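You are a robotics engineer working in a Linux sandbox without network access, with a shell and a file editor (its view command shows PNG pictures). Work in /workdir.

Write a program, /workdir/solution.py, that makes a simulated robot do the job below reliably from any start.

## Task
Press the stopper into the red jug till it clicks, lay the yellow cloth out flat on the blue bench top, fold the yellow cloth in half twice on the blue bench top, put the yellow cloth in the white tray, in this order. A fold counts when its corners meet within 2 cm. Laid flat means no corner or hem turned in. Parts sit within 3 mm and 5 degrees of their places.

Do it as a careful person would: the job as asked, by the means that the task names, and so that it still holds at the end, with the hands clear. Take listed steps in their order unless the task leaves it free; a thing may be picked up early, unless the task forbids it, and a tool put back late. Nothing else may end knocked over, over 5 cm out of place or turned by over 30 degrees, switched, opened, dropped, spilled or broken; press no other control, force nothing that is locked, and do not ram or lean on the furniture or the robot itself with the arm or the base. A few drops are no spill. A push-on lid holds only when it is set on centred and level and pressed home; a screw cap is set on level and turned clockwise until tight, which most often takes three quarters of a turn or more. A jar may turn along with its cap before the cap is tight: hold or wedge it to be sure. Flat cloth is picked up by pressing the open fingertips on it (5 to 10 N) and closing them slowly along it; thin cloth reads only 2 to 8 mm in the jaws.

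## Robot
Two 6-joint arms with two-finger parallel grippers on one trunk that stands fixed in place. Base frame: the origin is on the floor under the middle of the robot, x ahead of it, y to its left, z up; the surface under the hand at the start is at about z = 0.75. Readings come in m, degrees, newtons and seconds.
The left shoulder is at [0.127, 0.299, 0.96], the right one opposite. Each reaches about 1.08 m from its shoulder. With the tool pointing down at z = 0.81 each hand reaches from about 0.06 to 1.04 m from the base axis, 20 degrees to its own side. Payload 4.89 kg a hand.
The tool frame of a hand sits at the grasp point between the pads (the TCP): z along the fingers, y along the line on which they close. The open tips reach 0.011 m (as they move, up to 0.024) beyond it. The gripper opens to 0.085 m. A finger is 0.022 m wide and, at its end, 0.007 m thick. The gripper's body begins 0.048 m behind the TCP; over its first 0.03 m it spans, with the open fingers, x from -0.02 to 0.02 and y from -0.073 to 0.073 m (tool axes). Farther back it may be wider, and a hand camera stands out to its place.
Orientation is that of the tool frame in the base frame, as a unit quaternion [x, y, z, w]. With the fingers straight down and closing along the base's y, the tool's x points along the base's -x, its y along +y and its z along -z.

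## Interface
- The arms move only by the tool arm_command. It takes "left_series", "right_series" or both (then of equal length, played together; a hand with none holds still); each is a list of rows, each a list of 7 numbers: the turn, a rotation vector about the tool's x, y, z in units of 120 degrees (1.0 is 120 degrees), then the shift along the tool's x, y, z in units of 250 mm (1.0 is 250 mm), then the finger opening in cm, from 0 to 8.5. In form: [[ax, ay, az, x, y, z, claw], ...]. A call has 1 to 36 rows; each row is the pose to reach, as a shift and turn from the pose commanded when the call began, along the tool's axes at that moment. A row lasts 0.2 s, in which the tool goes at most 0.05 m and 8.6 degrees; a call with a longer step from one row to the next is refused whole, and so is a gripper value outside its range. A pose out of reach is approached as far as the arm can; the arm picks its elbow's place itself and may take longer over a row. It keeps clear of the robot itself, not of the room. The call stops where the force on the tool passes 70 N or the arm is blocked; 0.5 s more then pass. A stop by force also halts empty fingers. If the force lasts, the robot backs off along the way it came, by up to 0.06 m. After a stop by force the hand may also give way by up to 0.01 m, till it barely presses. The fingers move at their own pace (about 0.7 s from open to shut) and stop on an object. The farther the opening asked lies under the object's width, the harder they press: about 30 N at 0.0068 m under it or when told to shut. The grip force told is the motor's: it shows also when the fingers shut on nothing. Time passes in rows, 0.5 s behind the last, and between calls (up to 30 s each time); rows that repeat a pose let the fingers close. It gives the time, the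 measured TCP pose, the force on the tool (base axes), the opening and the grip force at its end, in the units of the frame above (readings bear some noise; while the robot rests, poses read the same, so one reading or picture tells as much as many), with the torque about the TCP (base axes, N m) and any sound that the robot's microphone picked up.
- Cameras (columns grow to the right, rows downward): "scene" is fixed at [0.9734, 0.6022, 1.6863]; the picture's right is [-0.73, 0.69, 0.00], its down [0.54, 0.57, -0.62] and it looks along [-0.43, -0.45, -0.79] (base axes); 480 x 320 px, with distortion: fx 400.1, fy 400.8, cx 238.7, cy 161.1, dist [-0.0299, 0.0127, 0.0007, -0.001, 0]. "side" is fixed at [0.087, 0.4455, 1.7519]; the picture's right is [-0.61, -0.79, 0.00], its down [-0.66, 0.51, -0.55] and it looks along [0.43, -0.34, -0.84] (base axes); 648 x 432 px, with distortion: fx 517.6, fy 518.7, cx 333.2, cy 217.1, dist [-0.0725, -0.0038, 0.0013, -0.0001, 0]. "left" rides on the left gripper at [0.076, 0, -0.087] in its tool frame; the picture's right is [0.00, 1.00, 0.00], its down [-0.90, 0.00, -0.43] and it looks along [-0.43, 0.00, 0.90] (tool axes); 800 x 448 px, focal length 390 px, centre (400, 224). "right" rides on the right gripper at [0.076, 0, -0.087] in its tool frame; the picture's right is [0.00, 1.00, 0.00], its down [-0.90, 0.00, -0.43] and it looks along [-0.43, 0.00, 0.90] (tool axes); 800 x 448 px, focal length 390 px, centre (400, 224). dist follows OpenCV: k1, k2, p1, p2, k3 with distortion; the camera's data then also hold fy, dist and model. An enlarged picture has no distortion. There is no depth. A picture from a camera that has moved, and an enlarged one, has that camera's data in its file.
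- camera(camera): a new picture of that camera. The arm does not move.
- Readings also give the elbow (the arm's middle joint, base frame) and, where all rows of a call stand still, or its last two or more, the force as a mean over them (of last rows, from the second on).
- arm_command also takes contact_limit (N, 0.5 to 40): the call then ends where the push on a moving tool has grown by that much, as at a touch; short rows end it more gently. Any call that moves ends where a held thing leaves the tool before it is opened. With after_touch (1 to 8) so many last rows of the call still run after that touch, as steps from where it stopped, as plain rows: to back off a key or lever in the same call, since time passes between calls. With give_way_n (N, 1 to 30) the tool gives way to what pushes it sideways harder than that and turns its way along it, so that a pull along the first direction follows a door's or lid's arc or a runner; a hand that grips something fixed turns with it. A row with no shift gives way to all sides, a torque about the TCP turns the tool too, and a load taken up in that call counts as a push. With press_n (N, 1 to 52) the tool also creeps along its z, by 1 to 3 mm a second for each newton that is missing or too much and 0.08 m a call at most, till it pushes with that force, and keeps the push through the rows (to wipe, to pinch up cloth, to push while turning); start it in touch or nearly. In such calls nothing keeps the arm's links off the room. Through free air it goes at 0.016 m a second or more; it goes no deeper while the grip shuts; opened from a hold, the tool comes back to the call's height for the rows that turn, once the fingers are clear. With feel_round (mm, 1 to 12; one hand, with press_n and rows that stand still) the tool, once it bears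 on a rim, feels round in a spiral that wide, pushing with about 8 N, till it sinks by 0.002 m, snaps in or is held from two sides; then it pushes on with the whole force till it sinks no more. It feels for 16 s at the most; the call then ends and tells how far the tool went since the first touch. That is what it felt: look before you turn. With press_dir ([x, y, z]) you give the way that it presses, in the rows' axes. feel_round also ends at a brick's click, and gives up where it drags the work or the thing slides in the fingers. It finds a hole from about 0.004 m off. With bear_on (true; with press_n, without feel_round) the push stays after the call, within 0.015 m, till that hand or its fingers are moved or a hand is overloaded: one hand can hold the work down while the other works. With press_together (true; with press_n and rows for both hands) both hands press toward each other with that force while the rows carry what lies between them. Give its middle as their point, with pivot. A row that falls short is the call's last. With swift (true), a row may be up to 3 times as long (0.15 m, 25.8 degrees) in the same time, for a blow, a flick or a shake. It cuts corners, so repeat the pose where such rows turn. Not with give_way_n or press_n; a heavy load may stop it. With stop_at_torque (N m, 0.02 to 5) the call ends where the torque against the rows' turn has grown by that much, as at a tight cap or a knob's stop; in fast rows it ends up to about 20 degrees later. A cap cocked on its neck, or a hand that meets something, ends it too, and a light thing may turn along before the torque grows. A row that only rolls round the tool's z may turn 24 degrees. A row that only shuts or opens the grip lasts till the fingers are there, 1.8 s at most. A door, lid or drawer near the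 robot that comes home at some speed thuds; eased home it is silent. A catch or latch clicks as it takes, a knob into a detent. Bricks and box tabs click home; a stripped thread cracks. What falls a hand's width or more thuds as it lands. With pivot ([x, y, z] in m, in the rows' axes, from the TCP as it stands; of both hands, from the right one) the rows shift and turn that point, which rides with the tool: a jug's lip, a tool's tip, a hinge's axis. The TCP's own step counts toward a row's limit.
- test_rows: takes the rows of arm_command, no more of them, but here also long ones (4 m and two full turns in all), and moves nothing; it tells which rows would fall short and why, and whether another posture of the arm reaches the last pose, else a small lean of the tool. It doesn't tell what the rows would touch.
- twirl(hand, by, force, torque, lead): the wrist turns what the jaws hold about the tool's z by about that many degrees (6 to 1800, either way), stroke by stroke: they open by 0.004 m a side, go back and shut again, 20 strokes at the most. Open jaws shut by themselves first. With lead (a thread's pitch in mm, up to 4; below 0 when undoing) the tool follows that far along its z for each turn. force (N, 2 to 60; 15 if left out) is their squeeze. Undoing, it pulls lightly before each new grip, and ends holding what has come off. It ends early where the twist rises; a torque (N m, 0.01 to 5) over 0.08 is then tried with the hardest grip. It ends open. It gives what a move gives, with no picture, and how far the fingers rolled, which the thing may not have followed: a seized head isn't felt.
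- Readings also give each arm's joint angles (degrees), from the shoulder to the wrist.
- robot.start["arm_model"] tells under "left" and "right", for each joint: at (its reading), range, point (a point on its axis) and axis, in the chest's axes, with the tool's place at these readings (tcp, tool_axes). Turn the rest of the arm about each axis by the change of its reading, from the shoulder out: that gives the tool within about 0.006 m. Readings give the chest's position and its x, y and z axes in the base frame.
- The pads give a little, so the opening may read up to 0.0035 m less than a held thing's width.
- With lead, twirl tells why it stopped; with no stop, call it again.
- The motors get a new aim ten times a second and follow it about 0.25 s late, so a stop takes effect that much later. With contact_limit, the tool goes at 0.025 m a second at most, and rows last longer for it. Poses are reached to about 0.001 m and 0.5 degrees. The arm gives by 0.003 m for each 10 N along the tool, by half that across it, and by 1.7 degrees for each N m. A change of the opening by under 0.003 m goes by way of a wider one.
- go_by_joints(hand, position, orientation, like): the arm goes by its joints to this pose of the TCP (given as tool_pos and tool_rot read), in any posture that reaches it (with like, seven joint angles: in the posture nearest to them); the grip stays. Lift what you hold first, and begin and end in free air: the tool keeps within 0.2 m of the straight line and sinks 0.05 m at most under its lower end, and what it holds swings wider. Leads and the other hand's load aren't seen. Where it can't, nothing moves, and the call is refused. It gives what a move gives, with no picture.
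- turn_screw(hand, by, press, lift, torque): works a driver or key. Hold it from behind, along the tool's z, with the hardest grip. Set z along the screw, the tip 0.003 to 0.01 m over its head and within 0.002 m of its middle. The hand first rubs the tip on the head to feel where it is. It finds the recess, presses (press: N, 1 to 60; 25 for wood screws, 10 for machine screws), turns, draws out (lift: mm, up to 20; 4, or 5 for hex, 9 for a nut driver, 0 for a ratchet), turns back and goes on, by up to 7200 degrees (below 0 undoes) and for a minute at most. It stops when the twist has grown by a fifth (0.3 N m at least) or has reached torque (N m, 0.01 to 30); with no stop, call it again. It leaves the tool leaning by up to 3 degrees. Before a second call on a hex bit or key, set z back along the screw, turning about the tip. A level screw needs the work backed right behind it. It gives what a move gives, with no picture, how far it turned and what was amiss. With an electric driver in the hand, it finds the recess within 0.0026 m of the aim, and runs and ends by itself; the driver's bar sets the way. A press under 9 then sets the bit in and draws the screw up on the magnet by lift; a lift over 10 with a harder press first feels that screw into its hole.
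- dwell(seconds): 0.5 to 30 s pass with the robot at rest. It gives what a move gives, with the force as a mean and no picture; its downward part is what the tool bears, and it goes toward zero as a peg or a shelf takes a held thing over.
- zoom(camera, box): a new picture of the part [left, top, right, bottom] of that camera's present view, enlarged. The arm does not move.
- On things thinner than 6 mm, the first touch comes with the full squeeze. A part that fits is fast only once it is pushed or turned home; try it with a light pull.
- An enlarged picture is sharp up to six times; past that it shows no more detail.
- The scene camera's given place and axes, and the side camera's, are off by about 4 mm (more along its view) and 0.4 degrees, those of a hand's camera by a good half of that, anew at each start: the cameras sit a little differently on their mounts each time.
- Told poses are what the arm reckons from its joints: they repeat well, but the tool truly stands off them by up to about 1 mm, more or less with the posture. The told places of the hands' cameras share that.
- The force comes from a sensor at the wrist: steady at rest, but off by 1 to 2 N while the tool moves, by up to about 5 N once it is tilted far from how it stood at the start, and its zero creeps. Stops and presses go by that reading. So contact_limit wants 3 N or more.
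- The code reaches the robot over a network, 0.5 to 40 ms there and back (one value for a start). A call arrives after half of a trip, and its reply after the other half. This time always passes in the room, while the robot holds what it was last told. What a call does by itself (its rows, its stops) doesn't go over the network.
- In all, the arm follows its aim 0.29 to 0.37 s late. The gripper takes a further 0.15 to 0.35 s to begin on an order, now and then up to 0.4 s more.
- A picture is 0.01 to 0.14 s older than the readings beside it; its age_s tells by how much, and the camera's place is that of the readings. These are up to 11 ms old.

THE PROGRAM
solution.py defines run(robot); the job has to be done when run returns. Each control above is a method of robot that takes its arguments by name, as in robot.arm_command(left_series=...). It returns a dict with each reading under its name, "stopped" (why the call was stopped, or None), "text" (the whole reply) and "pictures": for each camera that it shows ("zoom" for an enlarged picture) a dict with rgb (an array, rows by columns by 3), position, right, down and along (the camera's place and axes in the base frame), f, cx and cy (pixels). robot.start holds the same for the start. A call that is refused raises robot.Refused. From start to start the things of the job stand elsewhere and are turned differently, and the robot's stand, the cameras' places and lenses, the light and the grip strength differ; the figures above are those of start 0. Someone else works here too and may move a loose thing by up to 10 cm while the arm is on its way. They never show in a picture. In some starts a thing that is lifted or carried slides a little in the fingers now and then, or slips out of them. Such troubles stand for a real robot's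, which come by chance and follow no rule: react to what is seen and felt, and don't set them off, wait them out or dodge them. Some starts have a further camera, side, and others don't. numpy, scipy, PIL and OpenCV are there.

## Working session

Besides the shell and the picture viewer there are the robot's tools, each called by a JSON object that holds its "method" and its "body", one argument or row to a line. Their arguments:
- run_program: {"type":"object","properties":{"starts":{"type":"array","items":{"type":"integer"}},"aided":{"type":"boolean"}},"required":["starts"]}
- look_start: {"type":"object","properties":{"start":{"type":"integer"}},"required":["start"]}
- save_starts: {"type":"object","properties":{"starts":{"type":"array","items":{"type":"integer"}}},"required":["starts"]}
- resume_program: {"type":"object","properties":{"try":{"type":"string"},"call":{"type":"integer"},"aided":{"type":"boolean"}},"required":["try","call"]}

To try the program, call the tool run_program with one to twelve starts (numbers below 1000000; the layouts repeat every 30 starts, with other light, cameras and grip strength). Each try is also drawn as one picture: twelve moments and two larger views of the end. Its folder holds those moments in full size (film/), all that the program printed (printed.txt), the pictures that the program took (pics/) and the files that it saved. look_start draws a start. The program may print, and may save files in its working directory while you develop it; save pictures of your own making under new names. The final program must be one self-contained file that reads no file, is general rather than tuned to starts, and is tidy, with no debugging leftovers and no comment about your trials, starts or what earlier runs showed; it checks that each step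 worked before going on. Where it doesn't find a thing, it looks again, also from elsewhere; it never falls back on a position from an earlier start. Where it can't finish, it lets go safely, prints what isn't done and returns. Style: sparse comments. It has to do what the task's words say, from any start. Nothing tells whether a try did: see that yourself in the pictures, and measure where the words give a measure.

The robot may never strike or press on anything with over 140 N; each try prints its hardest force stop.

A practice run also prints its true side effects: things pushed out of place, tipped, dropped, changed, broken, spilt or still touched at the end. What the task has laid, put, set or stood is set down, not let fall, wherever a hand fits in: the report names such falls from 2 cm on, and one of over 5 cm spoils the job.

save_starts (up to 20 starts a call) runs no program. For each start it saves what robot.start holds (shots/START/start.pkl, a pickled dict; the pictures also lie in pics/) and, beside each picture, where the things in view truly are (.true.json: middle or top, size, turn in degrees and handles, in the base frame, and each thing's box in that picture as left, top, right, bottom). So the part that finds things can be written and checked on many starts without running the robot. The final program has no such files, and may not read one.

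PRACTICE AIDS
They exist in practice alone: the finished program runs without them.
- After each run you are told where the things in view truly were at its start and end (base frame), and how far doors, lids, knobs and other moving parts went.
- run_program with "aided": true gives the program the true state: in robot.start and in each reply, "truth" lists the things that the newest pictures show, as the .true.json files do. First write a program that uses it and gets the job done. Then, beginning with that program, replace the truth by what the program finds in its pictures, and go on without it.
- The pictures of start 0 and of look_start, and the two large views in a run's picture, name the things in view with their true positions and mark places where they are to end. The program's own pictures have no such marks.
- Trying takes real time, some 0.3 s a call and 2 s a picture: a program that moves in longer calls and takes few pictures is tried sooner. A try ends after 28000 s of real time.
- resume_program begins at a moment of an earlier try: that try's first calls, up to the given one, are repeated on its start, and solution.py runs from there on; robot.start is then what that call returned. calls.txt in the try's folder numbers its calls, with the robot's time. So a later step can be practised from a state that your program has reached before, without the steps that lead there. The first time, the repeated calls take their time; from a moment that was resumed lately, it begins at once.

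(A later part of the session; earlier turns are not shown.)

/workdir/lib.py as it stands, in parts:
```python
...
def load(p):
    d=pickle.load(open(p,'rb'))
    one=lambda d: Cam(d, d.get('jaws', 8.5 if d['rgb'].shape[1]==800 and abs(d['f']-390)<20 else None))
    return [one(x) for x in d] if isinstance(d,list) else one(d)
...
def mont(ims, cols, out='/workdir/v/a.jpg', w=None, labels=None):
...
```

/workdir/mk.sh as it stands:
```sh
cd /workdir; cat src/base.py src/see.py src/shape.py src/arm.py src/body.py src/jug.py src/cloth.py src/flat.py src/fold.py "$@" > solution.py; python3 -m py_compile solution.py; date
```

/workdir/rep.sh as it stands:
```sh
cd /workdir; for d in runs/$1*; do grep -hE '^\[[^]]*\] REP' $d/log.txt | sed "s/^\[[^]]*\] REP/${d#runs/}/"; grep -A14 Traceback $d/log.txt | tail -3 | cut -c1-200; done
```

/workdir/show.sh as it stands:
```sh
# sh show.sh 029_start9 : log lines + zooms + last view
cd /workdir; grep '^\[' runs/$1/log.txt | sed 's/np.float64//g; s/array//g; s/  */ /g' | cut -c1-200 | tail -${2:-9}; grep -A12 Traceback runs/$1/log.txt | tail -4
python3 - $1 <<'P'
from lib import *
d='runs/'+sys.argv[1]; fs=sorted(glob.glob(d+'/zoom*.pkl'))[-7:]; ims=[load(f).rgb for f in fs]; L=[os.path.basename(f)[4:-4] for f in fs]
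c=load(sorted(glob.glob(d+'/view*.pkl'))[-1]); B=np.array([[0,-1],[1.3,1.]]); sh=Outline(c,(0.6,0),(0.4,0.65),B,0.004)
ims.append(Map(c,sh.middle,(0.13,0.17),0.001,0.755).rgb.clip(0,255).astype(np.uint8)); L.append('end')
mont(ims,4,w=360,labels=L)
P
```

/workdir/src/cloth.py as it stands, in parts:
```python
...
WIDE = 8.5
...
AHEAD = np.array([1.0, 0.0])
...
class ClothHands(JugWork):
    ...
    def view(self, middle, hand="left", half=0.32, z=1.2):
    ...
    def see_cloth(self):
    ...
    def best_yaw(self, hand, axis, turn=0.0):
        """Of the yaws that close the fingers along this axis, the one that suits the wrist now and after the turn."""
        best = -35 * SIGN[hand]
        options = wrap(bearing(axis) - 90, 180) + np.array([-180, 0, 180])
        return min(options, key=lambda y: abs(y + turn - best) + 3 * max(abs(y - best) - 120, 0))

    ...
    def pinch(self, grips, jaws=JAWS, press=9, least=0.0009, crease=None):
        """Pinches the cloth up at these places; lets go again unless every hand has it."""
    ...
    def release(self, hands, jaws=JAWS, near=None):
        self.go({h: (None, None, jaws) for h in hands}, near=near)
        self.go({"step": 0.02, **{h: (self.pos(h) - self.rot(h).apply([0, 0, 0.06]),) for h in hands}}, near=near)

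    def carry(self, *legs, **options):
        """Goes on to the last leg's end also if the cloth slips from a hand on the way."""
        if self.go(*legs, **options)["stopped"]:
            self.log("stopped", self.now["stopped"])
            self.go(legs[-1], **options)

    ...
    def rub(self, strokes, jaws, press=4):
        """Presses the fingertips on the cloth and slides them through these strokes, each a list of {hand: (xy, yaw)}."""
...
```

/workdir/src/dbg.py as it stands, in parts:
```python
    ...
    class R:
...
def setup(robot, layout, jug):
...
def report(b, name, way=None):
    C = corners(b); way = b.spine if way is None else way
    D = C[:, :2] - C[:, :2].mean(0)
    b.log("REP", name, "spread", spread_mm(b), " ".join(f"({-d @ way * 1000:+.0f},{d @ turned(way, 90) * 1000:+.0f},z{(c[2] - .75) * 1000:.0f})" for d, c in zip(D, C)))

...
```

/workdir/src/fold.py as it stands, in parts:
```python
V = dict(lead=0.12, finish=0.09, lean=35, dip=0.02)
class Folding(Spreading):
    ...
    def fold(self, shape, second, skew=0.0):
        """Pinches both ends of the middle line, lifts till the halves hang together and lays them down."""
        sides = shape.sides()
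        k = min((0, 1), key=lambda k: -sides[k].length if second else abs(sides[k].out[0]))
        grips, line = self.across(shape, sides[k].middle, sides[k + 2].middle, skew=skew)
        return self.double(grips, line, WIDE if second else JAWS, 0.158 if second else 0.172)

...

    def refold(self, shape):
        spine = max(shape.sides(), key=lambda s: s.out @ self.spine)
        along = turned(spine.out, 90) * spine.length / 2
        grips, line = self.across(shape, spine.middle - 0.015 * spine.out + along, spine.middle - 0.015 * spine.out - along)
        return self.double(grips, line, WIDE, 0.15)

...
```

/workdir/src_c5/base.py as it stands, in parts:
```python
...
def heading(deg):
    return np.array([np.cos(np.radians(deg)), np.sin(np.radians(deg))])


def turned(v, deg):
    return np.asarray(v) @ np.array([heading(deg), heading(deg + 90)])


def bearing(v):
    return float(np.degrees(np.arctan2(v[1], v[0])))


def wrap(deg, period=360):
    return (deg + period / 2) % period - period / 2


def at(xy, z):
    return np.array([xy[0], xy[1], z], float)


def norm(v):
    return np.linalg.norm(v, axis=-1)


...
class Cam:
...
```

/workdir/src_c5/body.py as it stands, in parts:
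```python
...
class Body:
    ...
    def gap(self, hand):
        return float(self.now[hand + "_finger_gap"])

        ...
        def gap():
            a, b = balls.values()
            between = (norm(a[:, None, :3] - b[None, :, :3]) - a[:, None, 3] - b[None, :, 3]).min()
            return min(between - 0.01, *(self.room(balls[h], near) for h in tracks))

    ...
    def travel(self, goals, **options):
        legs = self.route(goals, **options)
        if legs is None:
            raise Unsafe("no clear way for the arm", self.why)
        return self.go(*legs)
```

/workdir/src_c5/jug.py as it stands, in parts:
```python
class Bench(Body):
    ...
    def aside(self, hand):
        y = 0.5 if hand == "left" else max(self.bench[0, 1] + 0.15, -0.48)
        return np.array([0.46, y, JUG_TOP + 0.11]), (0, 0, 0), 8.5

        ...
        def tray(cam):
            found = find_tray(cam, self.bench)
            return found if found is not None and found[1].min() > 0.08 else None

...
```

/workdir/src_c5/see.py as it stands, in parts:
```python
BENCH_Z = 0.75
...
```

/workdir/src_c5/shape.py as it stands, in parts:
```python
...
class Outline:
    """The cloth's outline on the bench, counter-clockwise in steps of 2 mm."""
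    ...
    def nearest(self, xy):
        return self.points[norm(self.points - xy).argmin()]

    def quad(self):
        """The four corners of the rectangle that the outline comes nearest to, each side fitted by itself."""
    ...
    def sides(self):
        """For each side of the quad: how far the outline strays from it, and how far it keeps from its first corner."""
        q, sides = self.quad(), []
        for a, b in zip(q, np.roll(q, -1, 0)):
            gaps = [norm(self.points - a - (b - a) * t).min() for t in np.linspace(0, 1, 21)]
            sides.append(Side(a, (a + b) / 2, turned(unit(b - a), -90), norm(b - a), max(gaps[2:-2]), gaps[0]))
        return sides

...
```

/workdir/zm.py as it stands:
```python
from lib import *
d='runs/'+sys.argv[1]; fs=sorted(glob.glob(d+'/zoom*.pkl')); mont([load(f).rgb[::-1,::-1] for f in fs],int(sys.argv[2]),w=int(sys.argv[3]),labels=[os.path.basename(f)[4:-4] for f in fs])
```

View /workdir/v/a.jpg

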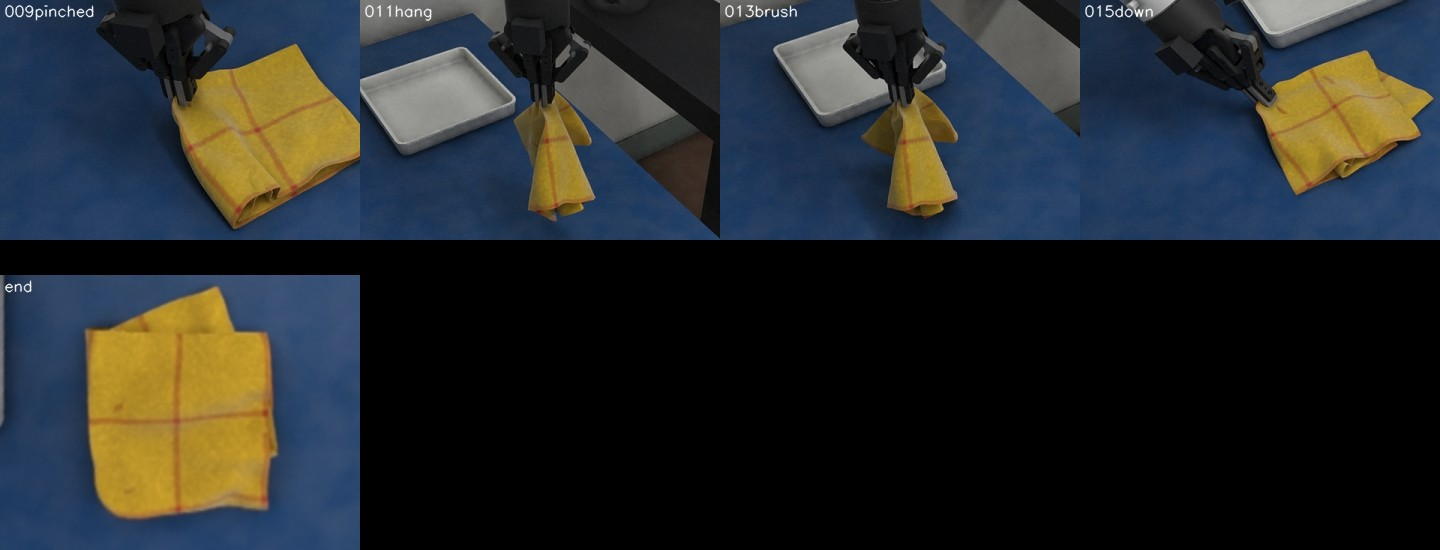

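```bash
cd /workdir; cat > src/e6.py <<'E'

V.update(jaws=4.5, inset=0.008, lean=35, press=7)
@guarded
def run(robot):
    b = setup(robot, 9, (0.396, 0.518))
    b.cloth = np.array([0.61, 0.04]); b.spine = AHEAD
    shape = Outline([Cam(p, 8.5) for p in _pickle.load(open("/workdir/runs/055_start9/view019.pkl", "rb"))], b.cloth, 0.3, b.bench)
    side = max(shape.sides(), key=lambda s: s.out @ b.spine); way = side.out; h = "right"
    g = dict(edge=shape.nearest(side.middle), xy=side.middle - V["inset"] * way, yaw=b.best_yaw(h, way))
    b.log(side, g)
    b.travel({"left": b.aside("left")})
    def rep(name):
        b.snap(name, 0.14); report(b, name + f" g{b.gap(h)}")
    b.pinch({h: g}, V["jaws"], V["press"])
    rep("pinched")
    def pose(d, z, lean=0): return {h: (at(g["xy"] + d * way, BENCH_Z + z), (g["yaw"], *(-lean * way)))}
    b.carry(pose(0.0, 0.11), step=0.02); rep("up")
    b.carry(pose(0.08, 0.11), step=0.02); rep("dragged")
    b.carry(pose(0.12, 0.06, V["lean"]), dict(pose(0.13, 0.036, V["lean"]), step=0.012), step=0.025); rep("down")
    b.release([h], 2.5)
    b.cloth = b.cloth + 0.12 * way
    shape = b.see_cloth(); report(b, "laid")
E
sh mk.sh src/dbg.py src/e6.py
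```

```text
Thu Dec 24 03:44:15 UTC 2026
```

{"method": "resume_program", "body": {
  "try": "055_start9",
  "call": 192,
  "aided": true
}}

```text
start 9: the program ran to its end; ended at 397 s after 14 calls; force stops 0; side effects: pc cloth is still touched; picture: runs/057_start9/film.png
truly, at the start (base frame, m): small red jug middle [0.456, 0.155, 0.842], turned -58.0 degrees; small black stopper middle [0.515, 0.283, 0.77], turned 6.0 degrees; yellow cloth middle [0.713, 0.253, 0.769], its own corners [[0.621, 0.269, 0.775], [0.671, 0.15, 0.77], [0.719, 0.153, 0.751], [0.721, 0.376, 0.751]], 27% lying open; blue bench top top [0.675, -0.02, 0.75], turned -90.0 degrees; tray top [0.545, -0.34, 0.754], turned -90.0 degrees; white tray middle [0.545, -0.34, 0.766], turned -90.0 degrees
truly, at the end (base frame, m): small red jug middle [0.39, 0.528, 0.842], turned -58.0 degrees; small black stopper middle [0.396, 0.518, 0.931], turned 4.0 degrees; yellow cloth middle [0.742, 0.032, 0.779], its own corners [[0.687, 0.113, 0.751], [0.679, 0.105, 0.751], [0.677, 0.112, 0.751], [0.689, 0.116, 0.755]], 19% lying open; blue bench top top [0.675, -0.02, 0.75], turned -90.0 degrees; tray top [0.545, -0.34, 0.754], turned -90.0 degrees; white tray middle [0.545, -0.34, 0.766], turned -90.0 degrees
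EXC
```

```bash
cd /workdir; sh rep.sh 057; sh show.sh 057_start9 0
```

```text
057_start9 pinched g0.0015 spread 17 (-4,+2,z1) (+3,-7,z1) (+6,-0,z1) (-6,+5,z8)
057_start9 up g0.0015 spread 15 (-5,+2,z1) (+3,-7,z1) (+6,+0,z1) (-6,+4,z5)
057_start9 dragged g0.0015 spread 15 (-4,+2,z1) (+4,-7,z1) (+6,+1,z1) (-6,+5,z5)
  File "solution.py", line 568, in go
    raise Unsafe("no clear way for the arm", self.why)
<run_path>.Unsafe: ('no clear way for the arm', ('reach', 'right', array([0.7957, 0.0278, 0.8402]), array([ 87.3234, -13.9349,   0.7015])))
       ~~~~~~~^^^^^^^^^^^^^^^^^^
  File "solution.py", line 568, in go
    raise Unsafe("no clear way for the arm", self.why)
<run_path>.Unsafe: ('no clear way for the arm', ('reach', 'right', array([0.7957, 0.0278, 0.8402]), array([ 87.3234, -13.9349,   0.7015])))
Traceback (most recent call last):
  File "<stdin>", line 3, in <module>
IndexError: list index out of range
```

View /workdir/v/a.jpg

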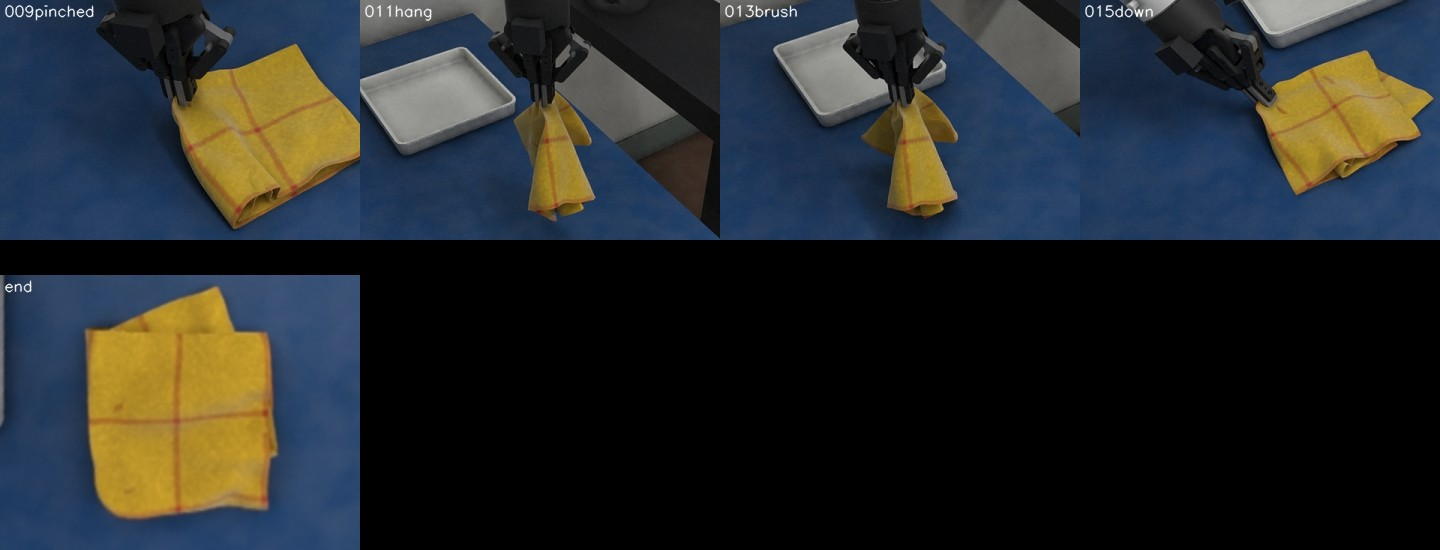

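```bash
cd /workdir; sed -i 's/.rgb\[::-1,::-1\]/.rgb/' zm.py; python3 zm.py 057_start9 3 460
```

```text
(no output)
```

View /workdir/v/a.jpg

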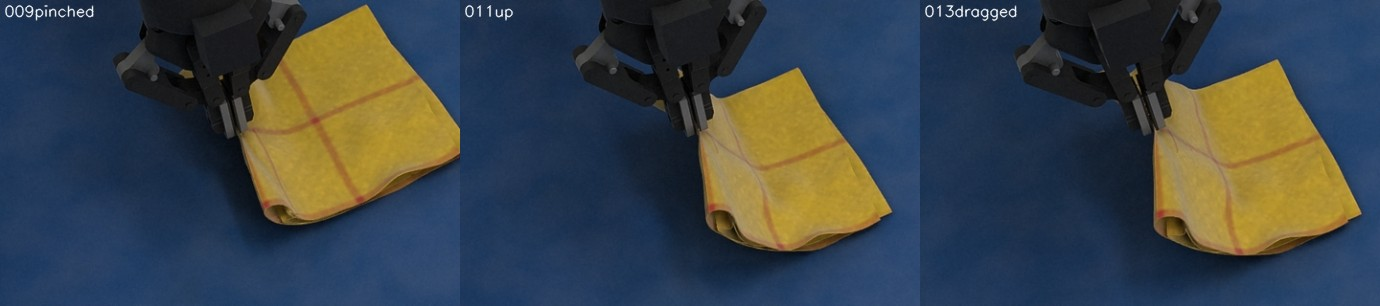

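```bash
cd /workdir; python3 - <<'E'
s=open('src/fold.py').read()
i=s.index('    def refold(')
s=s[:i]+'''    def spine_of(self, shape):
        return max(shape.sides(), key=lambda s: s.out @ self.spine)

    def spin(self, shape, way, goal, hand="right"):
        """Slides the folded cloth under one open hand till it lies at the goal with its spine this way."""
        out, middle = self.spine_of(shape).out, shape.quad().mean(0)
        turn = wrap(bearing(way) - bearing(out))
        yaw = self.best_yaw(hand, turned(out, 90), turn)
        steps = np.linspace(0, 1, int(max(abs(turn) / 5, norm(goal - middle) / 0.014)) + 2)
        if not self.rub([[{hand: (middle + (goal - middle) * t, yaw + turn * t)} for t in steps]], {hand: WIDE}):
            return False
        self.cloth, self.spine = goal, way
        return True

    def stow(self, shape, hand="right"):
        """Pinches the spine and tows the folded cloth over the rim, its corners lying together all the way."""
        middle, _, turn = self.tray[:3]
        way, side = heading(turn - 90), self.spine_of(shape)
        grip = dict(edge=shape.nearest(side.middle), xy=side.middle - 0.008 * side.out, yaw=self.best_yaw(hand, side.out))
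        if not self.pinch({hand: grip}, 4.5, 7):
            return False
        self.snap("pinched", 0.15); report(self, "pinched")
        yaw = grip["yaw"] + wrap(bearing(way) - bearing(side.out))
        legs = [{hand: (at(grip["xy"], BENCH_Z + 0.11),)}]
        legs += [{hand: (at(middle + d * way, BENCH_Z + z), yaw)} for d, z in V.get("tow", ((-0.06, 0.115), (0.04, 0.09), (0.068, 0.06), (0.076, 0.04)))]
        for part in (legs[:2], legs[2:3], legs[3:]):
            self.carry(*part, step=0.02, near="tray")
            self.snap("tow", 0.15); report(self, "tow")
        self.release([hand], 2.5, "tray")
        self.cloth = middle
        return True


Job = Folding
'''
open('src/fold.py','w').write(s)
E
cat > src/e6.py <<'E'

@guarded
def run(robot):
    b = setup(robot, 9, (0.396, 0.518))
    b.cloth = np.array([0.61, 0.04]); b.spine = AHEAD
    shape = Outline([Cam(p, 8.5) for p in _pickle.load(open("/workdir/runs/055_start9/view019.pkl", "rb"))], b.cloth, 0.3, b.bench)
    b.travel({"left": b.aside("left")})
    b.log(b.spin(shape, heading(-90), b.tray[0] + [0, 0.25]))
    shape = b.view(b.cloth, "right"); report(b, "spun")
    b.stow(shape)
    shape = b.view(b.cloth, "right"); report(b, "stowed")
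E
sh mk.sh src/dbg.py src/e6.py
```

```text
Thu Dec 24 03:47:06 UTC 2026
```

{"method": "resume_program", "body": {
  "try": "055_start9",
  "call": 192,
  "aided": true
}}

```text
start 9: the program ran to its end; ended at 428 s after 27 calls; force stops 0; side effects: none; picture: runs/058_start9/film.png
truly, at the start (base frame, m): small red jug middle [0.456, 0.155, 0.842], turned -58.0 degrees; small black stopper middle [0.515, 0.283, 0.77], turned 6.0 degrees; yellow cloth middle [0.713, 0.253, 0.769], its own corners [[0.621, 0.269, 0.775], [0.671, 0.15, 0.77], [0.719, 0.153, 0.751], [0.721, 0.376, 0.751]], 27% lying open; blue bench top top [0.675, -0.02, 0.75], turned -90.0 degrees; tray top [0.545, -0.34, 0.754], turned -90.0 degrees; white tray middle [0.545, -0.34, 0.766], turned -90.0 degrees
truly, at the end (base frame, m): small red jug middle [0.39, 0.528, 0.842], turned -58.0 degrees; small black stopper middle [0.396, 0.518, 0.931], turned 4.0 degrees; yellow cloth middle [0.546, -0.344, 0.759], its own corners [[0.618, -0.261, 0.755], [0.607, -0.251, 0.755], [0.606, -0.246, 0.755], [0.613, -0.283, 0.761]], 26% lying open; blue bench top top [0.675, -0.02, 0.75], turned -90.0 degrees; tray top [0.545, -0.34, 0.754], turned -90.0 degrees
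```

```bash
cd /workdir; sh rep.sh 058; sh show.sh 058_start9 0
```

```text
058_start9 spun spread 16 (-4,+2,z1) (+3,-7,z1) (+7,-0,z1) (-5,+5,z8)
058_start9 pinched spread 26 (-0,+3,z1) (+6,-6,z1) (+9,-1,z1) (-15,+5,z8)
058_start9 tow spread 32 (-0,+4,z1) (+7,-5,z1) (+12,-1,z1) (-19,+1,z7)
058_start9 tow spread 37 (-1,+7,z5) (+10,-4,z5) (+14,-5,z5) (-23,+2,z11)
058_start9 tow spread 37 (-1,+7,z5) (+10,-4,z5) (+14,-5,z5) (-22,+2,z11)
058_start9 stowed spread 38 (-1,+7,z5) (+9,-4,z5) (+14,-5,z5) (-23,+2,z11)
```

View /workdir/v/a.jpg

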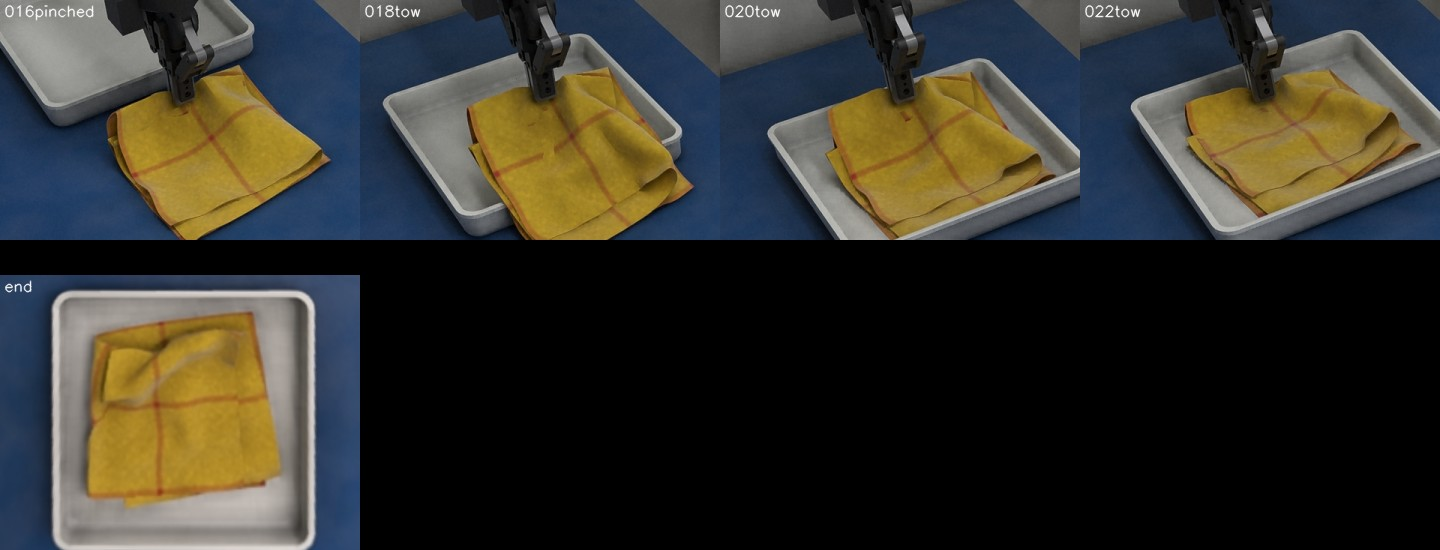

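```bash
cd /workdir; grep -E 'pinched|lifted|press_n' runs/057_start9/log.txt runs/058_start9/log.txt | cut -c6-170 | grep -v REP | tail -9; python3 - <<'E'
from lib import *
ims=[]
for r in ('057','058'):
    c=load(sorted(glob.glob(f'runs/{r}_start9/hover*.pkl'))[0]); ims.append(c.rgb)
    tcp=c.pos+c.R.T@np.array([0,0,0]); 
    im=ims[-1]; cv2.line(im,(400,0),(400,448),(255,0,255),1)
mont(ims,2,w=640)
E
```

```text
058_start9/log.txt:      c4 t389.4 {'press_n': 4} r:4 p[0.6186 0.0352 0.7624] a[177.   0.   0.] f[ 0.  -0.2  2.2] g0.0853 0.9 
058_start9/log.txt:      c5 t393.8 {'press_n': 4} r:19 p[ 0.5459 -0.09    0.7623] a[90. -0.  0.] f[0.5 1.5 5.5] g0.0855 1.2 
058_start9/log.txt:      c12 t406.1 {'press_n': 7} r:6 p[ 0.5492 -0.1562  0.7748] a[ 0. -0.  0.] f[-0.6  1.4  7.8] g0.034 1.4 
058_start9/log.txt:      c13 t407.5 {'press_n': 7} r:2 p[ 0.5487 -0.1564  0.7759] a[0. 0. 0.] f[0.  1.6 7.4] g0.0216 1.1 
058_start9/log.txt:      c14 t409.2 {'press_n': 7} r:2 p[ 0.5487 -0.1568  0.7762] a[ 1.  0. -0.] f[-0.8  0.5  8.1] g0.0112 3.6 
058_start9/log.txt:      c15 t414.2 {'press_n': 7} r:2 p[ 0.5489 -0.1576  0.776 ] a[1. 0. 0.] f[-1.3 -0.8  8.1] g0.002 36.9 
058_start9/log.txt:[414.2 72s c15] pinched [(0.002, 36.9)] []
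058_start9/log.txt:[415.5 77s c16] lifted [(0.002, 36.7)] None
058_start9/log.txt:[415.5 78s c17] pinched spread 26 [ 0.623 -0.022  0.751  0.614 -0.016  0.751  0.619 -0.013  0.751  0.625 -0.037  0.758] [array([0.4602, 0.4997, 1.
```

View /workdir/v/a.jpg

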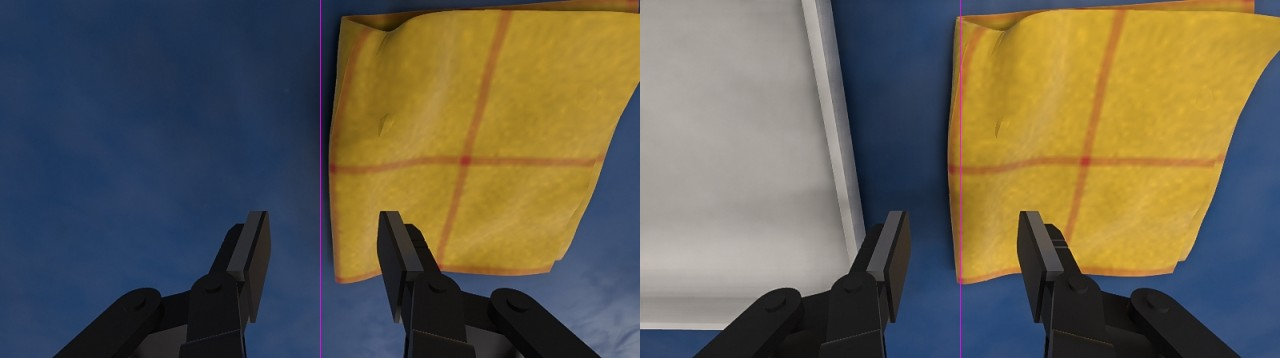

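```bash
cd /workdir && ls && wc -l src/*.py && cat mk.sh && cat src/base.py src/see.py
```

```text
__pycache__
a.txt
b.txt
ds.py
fake.py
lib.py
mk.sh
pics
rep.sh
runs
rv.py
rv2.py
shots
show.sh
site0.py
solution.py
src
src_c3
src_c4
src_c5
start0
t1.py
t10.py
t11.py
t12.py
t13.py
t14.py
t15.py
t16.py
t17.py
t18.py
t19.py
t2.py
t20.py
t21.py
t3.py
t4.py
t5.py
t6.py
t7.py
t8.py
t9.py
v
z.py
z2.py
zm.py
   52 src/arm.py
   98 src/base.py
  184 src/body.py
  206 src/cloth.py
  192 src/cloth_old.py
   80 src/dbg.py
   12 src/e1.py
   23 src/e2.py
   34 src/e3.py
   15 src/e4.py
   13 src/e4_f2.py
   57 src/e4h.py
   34 src/e5.py
   11 src/e6.py
  214 src/flat.py
  105 src/fold.py
  224 src/jug.py
  148 src/see.py
  124 src/shape.py
 1826 total
cd /workdir; cat src/base.py src/see.py src/shape.py src/arm.py src/body.py src/jug.py src/cloth.py src/flat.py src/fold.py "$@" > solution.py; python3 -m py_compile solution.py; date
from collections import namedtuple

import numpy as np
import cv2
from scipy import ndimage
from scipy.spatial.transform import Rotation

HANDS = ("left", "right")
UP = np.array([0.0, 0.0, 1.0])


def unit(v):
    v = np.asarray(v, float)
    return v / max(np.linalg.norm(v), 1e-12)


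def down(yaw=0.0, pitch=0.0, roll=0.0):
    """Fingers down; at yaw 0 they close along y. Pitch leans the tips ahead, roll leans them left."""
    return Rotation.from_euler("YXZ", [-pitch, roll, yaw], degrees=True) * Rotation.from_quat([0, 1, 0, 0])


def angles(rot):
    pitch, roll, yaw = (rot * down().inv()).as_euler("YXZ", degrees=True)
    return np.array([yaw, -pitch, roll])


def heading(deg):
    return np.array([np.cos(np.radians(deg)), np.sin(np.radians(deg))])


def turned(v, deg):
    return np.asarray(v) @ np.array([heading(deg), heading(deg + 90)])


def bearing(v):
    return float(np.degrees(np.arctan2(v[1], v[0])))


def wrap(deg, period=360):
    return (deg + period / 2) % period - period / 2


def at(xy, z):
    return np.array([xy[0], xy[1], z], float)


def norm(v):
    return np.linalg.norm(v, axis=-1)


def blueness(rgb):
    r, g, b = np.moveaxis(rgb, -1, 0)
    return (b - np.maximum(r, 0.75 * g)) / (rgb.max(-1) + 8)


class Cam:
    def __init__(self, pic, jaws=None):
        self.jaws = jaws
        self.rgb = np.ascontiguousarray(pic["rgb"])
        self.pos = np.array(pic["position"], float)
        self.R = np.array([pic["right"], pic["down"], pic["along"]], float)
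        self.K = np.array([[pic["f"], 0, pic["cx"]], [0, pic.get("fy") or pic["f"], pic["cy"]], [0, 0, 1.0]])
        dist = pic.get("dist")
        self.dist = np.zeros(5) if dist is None else np.array(dist, float)
        self.h, self.w = self.rgb.shape[:2]
        blue = blueness(cv2.blur(self.rgb, (5, 5))[::4, ::4].astype(np.float32))
        self.bench_blue = np.percentile(blue[blue > 0.2], 60) if (blue > 0.2).mean() > 0.03 else 0.45

    def project(self, pts):
        q = (np.asarray(pts, float) - self.pos) @ self.R.T
        z = np.maximum(q[..., 2], 1e-6)
        x, y = np.clip(q[..., 0] / z, -2, 2), np.clip(q[..., 1] / z, -2, 2)
        k1, k2, p1, p2, k3 = self.dist
        r2 = x * x + y * y
        s = 1 + r2 * (k1 + r2 * (k2 + r2 * k3))
        xd = x * s + 2 * p1 * x * y + p2 * (r2 + 2 * x * x)
        yd = y * s + p1 * (r2 + 2 * y * y) + 2 * p2 * x * y
        return np.stack([xd * self.K[0, 0] + self.K[0, 2] - 0.5, yd * self.K[1, 1] + self.K[1, 2] - 0.5], -1)

    def shows(self, u, v):
        """Whether these pixels lie in the picture and clear of the camera's own fingers."""
        seen = (u > 1) & (u < self.w - 2) & (v > 1) & (v < self.h - 2)
        if self.jaws is None:
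            return seen
        side, low = np.abs(u - self.K[0, 2]) / self.K[0, 0], (v - self.K[1, 2]) / self.K[1, 1]
        if self.jaws > 8:
            return seen & ((side < 0.31) | (low < np.clip(side - 0.39, 0.11, 0.41)))
        return seen & ((low < 0.12) | ((side < 0.073 * self.jaws - 0.03) & (low < 0.4)))

    def rays(self, px):
        px = np.asarray(px, float)
        n = cv2.undistortPoints(px.reshape(-1, 1, 2) + 0.5, self.K, self.dist).reshape(-1, 2)
        d = np.c_[n, np.ones(len(n))] @ self.R
        return (d / np.linalg.norm(d, axis=1, keepdims=True)).reshape(px.shape[:-1] + (3,))

    def on_plane(self, px, z):
        d = self.rays(px)
        return self.pos + d * ((z - self.pos[2]) / d[..., 2])[..., None]


BENCH_Z = 0.75
BENCH_DEPTH = 0.67
MOUTH_Z = BENCH_Z + 0.167
JUG_TOP = BENCH_Z + 0.2
STOPPER_R = 0.024
STOPPER_H = 0.041
TRAY_RIM = BENCH_Z + 0.032


class Map:
    """A picture seen from straight above on a level plane: rows run along x, columns along y."""

    def __init__(self, cams, middle, half, res, z=BENCH_Z):
        half = np.broadcast_to(half, 2)
        self.res, self.z = res, z
        self.origin = np.asarray(middle[:2], float) - half
        self.xy = self.place(np.moveaxis(np.indices(np.round(2 * half / res).astype(int) + 1), 0, -1))
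        pts = np.dstack([self.xy, np.full(self.xy.shape[:2], z)])
        self.seen = np.zeros(pts.shape[:2], bool)
        self.rgb = np.zeros(pts.shape, np.float32)
        cams = cams if isinstance(cams, list) else [cams]
        for cam in cams:
            u, v = np.moveaxis(cam.project(pts).astype(np.float32), -1, 0)
            smooth = cv2.GaussianBlur(cam.rgb.astype(np.float32), (0, 0), 0.7)
            self.rgb[~self.seen] = cv2.remap(smooth, u, v, cv2.INTER_LINEAR, borderMode=cv2.BORDER_REPLICATE)[~self.seen]
            self.seen |= cam.shows(u, v) & ((pts - cam.pos) @ cam.R[2] > 0.02)
        r, g, b = np.moveaxis(self.rgb, -1, 0)
        self.light = self.rgb.max(-1)
        top = self.light + 8
        self.blue = blueness(self.rgb) / cams[0].bench_blue
        self.red = (r - np.maximum(g, b)) / top
        self.yellow = (np.minimum(r, 1.25 * g) - np.maximum(b, 1.6 * (g - r))) / top * (g < 1.25 * r)

    def place(self, cell):
        return self.origin + np.asarray(cell) * self.res

    def cell(self, xy):
        return (np.asarray(xy)[..., :2] - self.origin) / self.res

    def ring(self, values, inner, outer):
        n = int(np.ceil(outer / self.res)) + 1
        r = np.hypot(*np.mgrid[-n:n + 1, -n:n + 1])
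        kernel = np.clip(outer / self.res - r + 0.5, 0, 1) * np.clip(r - inner / self.res + 0.5, 0, 1)
        kernel = (kernel / kernel.sum()).astype(np.float32)
        weight = cv2.filter2D(self.seen.astype(np.float32), -1, kernel, borderType=cv2.BORDER_CONSTANT)
        total = cv2.filter2D((values * self.seen).astype(np.float32), -1, kernel, borderType=cv2.BORDER_CONSTANT)
        return np.where(weight > 0.8, total / np.maximum(weight, 0.1), np.nan)

    def peak(self, score):
        score = np.nan_to_num(score, nan=-9)
        cell = np.unravel_index(score.argmax(), score.shape)
        return self.place(cell), float(score[cell])


def largest(mask):
    labels, n = ndimage.label(mask)
    return labels == 1 + np.bincount(labels.ravel())[1:].argmax() if n else mask


def opened(mask, cells):
    kernel = cv2.getStructuringElement(cv2.MORPH_ELLIPSE, (cells, cells))
    return cv2.morphologyEx(mask.astype(np.uint8), cv2.MORPH_OPEN, kernel) > 0


def inside(xy, box, margin=0.0):
    return ((xy >= box[0] + margin) & (xy <= box[1] - margin)).all(-1)


def find_bench(cams):
    """The lower and upper corner of the blue top, as far as it is seen."""
    maps = [Map(c, (0.75, 0), (0.65, 0.95), 0.005) for c in cams]
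    seen = np.any([m.seen for m in maps], 0)
    blue = largest(opened(np.any([m.seen & (m.blue > 0.62) & (m.light > 25) for m in maps], 0), 3))
    if blue.sum() < 4000:
        return None
    span = [slice(None), slice(None)]
    for axis in (0, 1, 0, 1):
        cut = tuple(slice(None) if a == axis else span[a] for a in (0, 1))
        count = blue[cut].sum(1 - axis)
        run = np.flatnonzero(largest((count > 0.12 * seen[cut].sum(1 - axis)) & (count > 6)))
        span[axis] = slice(run[0], run[-1] + 1)
    return maps[0].place([[s.start for s in span], [s.stop - 1 for s in span]])


def find_tray(cam, bench):
    """Middle, half size and turn of the tray's rim, and whether all of it is in view."""
    m = Map(cam, bench.mean(0), (bench[1] - bench[0]) / 2 + 0.03, 0.002, TRAY_RIM)
    pale = (m.light - m.rgb.min(-1) < 0.36 * m.light) & (m.blue < 0.55) & m.seen
    if not pale.any():
        return None
    pale &= m.light > 0.4 * np.percentile(m.light[m.seen], 98)
    pale &= inside(cam.pos[:2] + (m.xy - cam.pos[:2]) * (cam.pos[2] - BENCH_Z) / (cam.pos[2] - TRAY_RIM), bench, 0.012)
    pale = largest(opened(ndimage.binary_fill_holes(pale), 7))
    if pale.sum() * m.res ** 2 < 0.015:
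        return None
    middle, size, turn = cv2.minAreaRect(np.argwhere(pale).astype(np.float32))
    if abs(wrap(turn, 180)) > 45:
        size = size[::-1]
    whole = m.seen[ndimage.binary_dilation(pale, iterations=4)].all()
    return m.place(middle), np.array(size) * m.res / 2, wrap(turn, 90), whole


def find_red(cam, bench):
    m = Map(cam, bench.mean(0), (bench[1] - bench[0]) / 2 + 0.08, 0.004, BENCH_Z + 0.13)
    red = largest(opened((m.red > 0.3) & (m.yellow < 0.2) & m.seen, 2))
    return (m.xy[red].mean(0), red.sum() * m.res ** 2) if red.sum() * m.res ** 2 > 0.0007 else None


def find_mouth(cam, near, reach=0.13):
    score = 0
    for half, res in ((reach + 0.03, 0.001), (0.028, 0.00025)):
        m = Map(cam, near, half, res, MOUTH_Z)
        red = np.clip(m.red, 0, 0.5) / 0.5
        if res > 0.0005:
            near, score = m.peak(m.ring(red, 0.016, 0.024) - m.ring(red, 0, 0.014))
        else:
            near, _ = m.peak(m.ring(red, 0.0152, 0.0172) - m.ring(red, 0.0128, 0.0148))
    return near if score > 0.5 else None


def find_stopper(cam, near, reach, foot=BENCH_Z, bench=None):
    """Where a colourless disc of the stopper's size stands out, and how clearly."""
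    score = 0
    for half, res in ((np.asarray(reach) + 0.04, 0.002), (0.04, 0.0005)):
        m = Map(cam, near, half, res, foot + 0.034)
        level = np.median(np.r_[m.blue[m.seen & (m.blue > 0.35)], 0.8])
        colour = np.maximum(m.blue / level, np.maximum(m.red, m.yellow) / 0.3)
        colour = np.clip((colour - 0.4) / 0.4, 0, 1) * np.clip(m.light / 45, 0, 1)
        if res > 0.001:
            contrast = m.ring(colour, STOPPER_R + 0.005, STOPPER_R + 0.013) - m.ring(colour, 0, STOPPER_R - 0.002)
            near, score = m.peak(contrast if bench is None else np.where(inside(m.xy, bench), contrast, -1))
        else:
            near, _ = m.peak(m.ring(colour, STOPPER_R, STOPPER_R + 0.003) - m.ring(colour, STOPPER_R - 0.003, STOPPER_R))
    return near, score


def find_handle(cams, axis):
    """The bearing of the jug's handle, from views on opposite sides."""
    turns = np.arange(0, 360, 2.0)
    total = np.zeros(len(turns))
    for radius, z, weight in ((0.036, 0.175, 1), (0.042, 0.172, 1), (0.05, 0.168, 2), (0.056, 0.162, 2)):
        maps = [Map(c, axis, 0.07, 0.001, BENCH_Z + z) for c in cams]
        red = np.min([np.clip(m.red / 0.4, 0, 1) for m in maps], 0)
        line = ndimage.map_coordinates(red, maps[0].cell(axis + radius * heading(turns).T).T, order=1)
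        total += weight * line + (np.roll(line, len(turns) // 2) * 0.5 if weight == 1 else 0)
    return float(turns[ndimage.gaussian_filter1d(total, 5, mode="wrap").argmax()])
```

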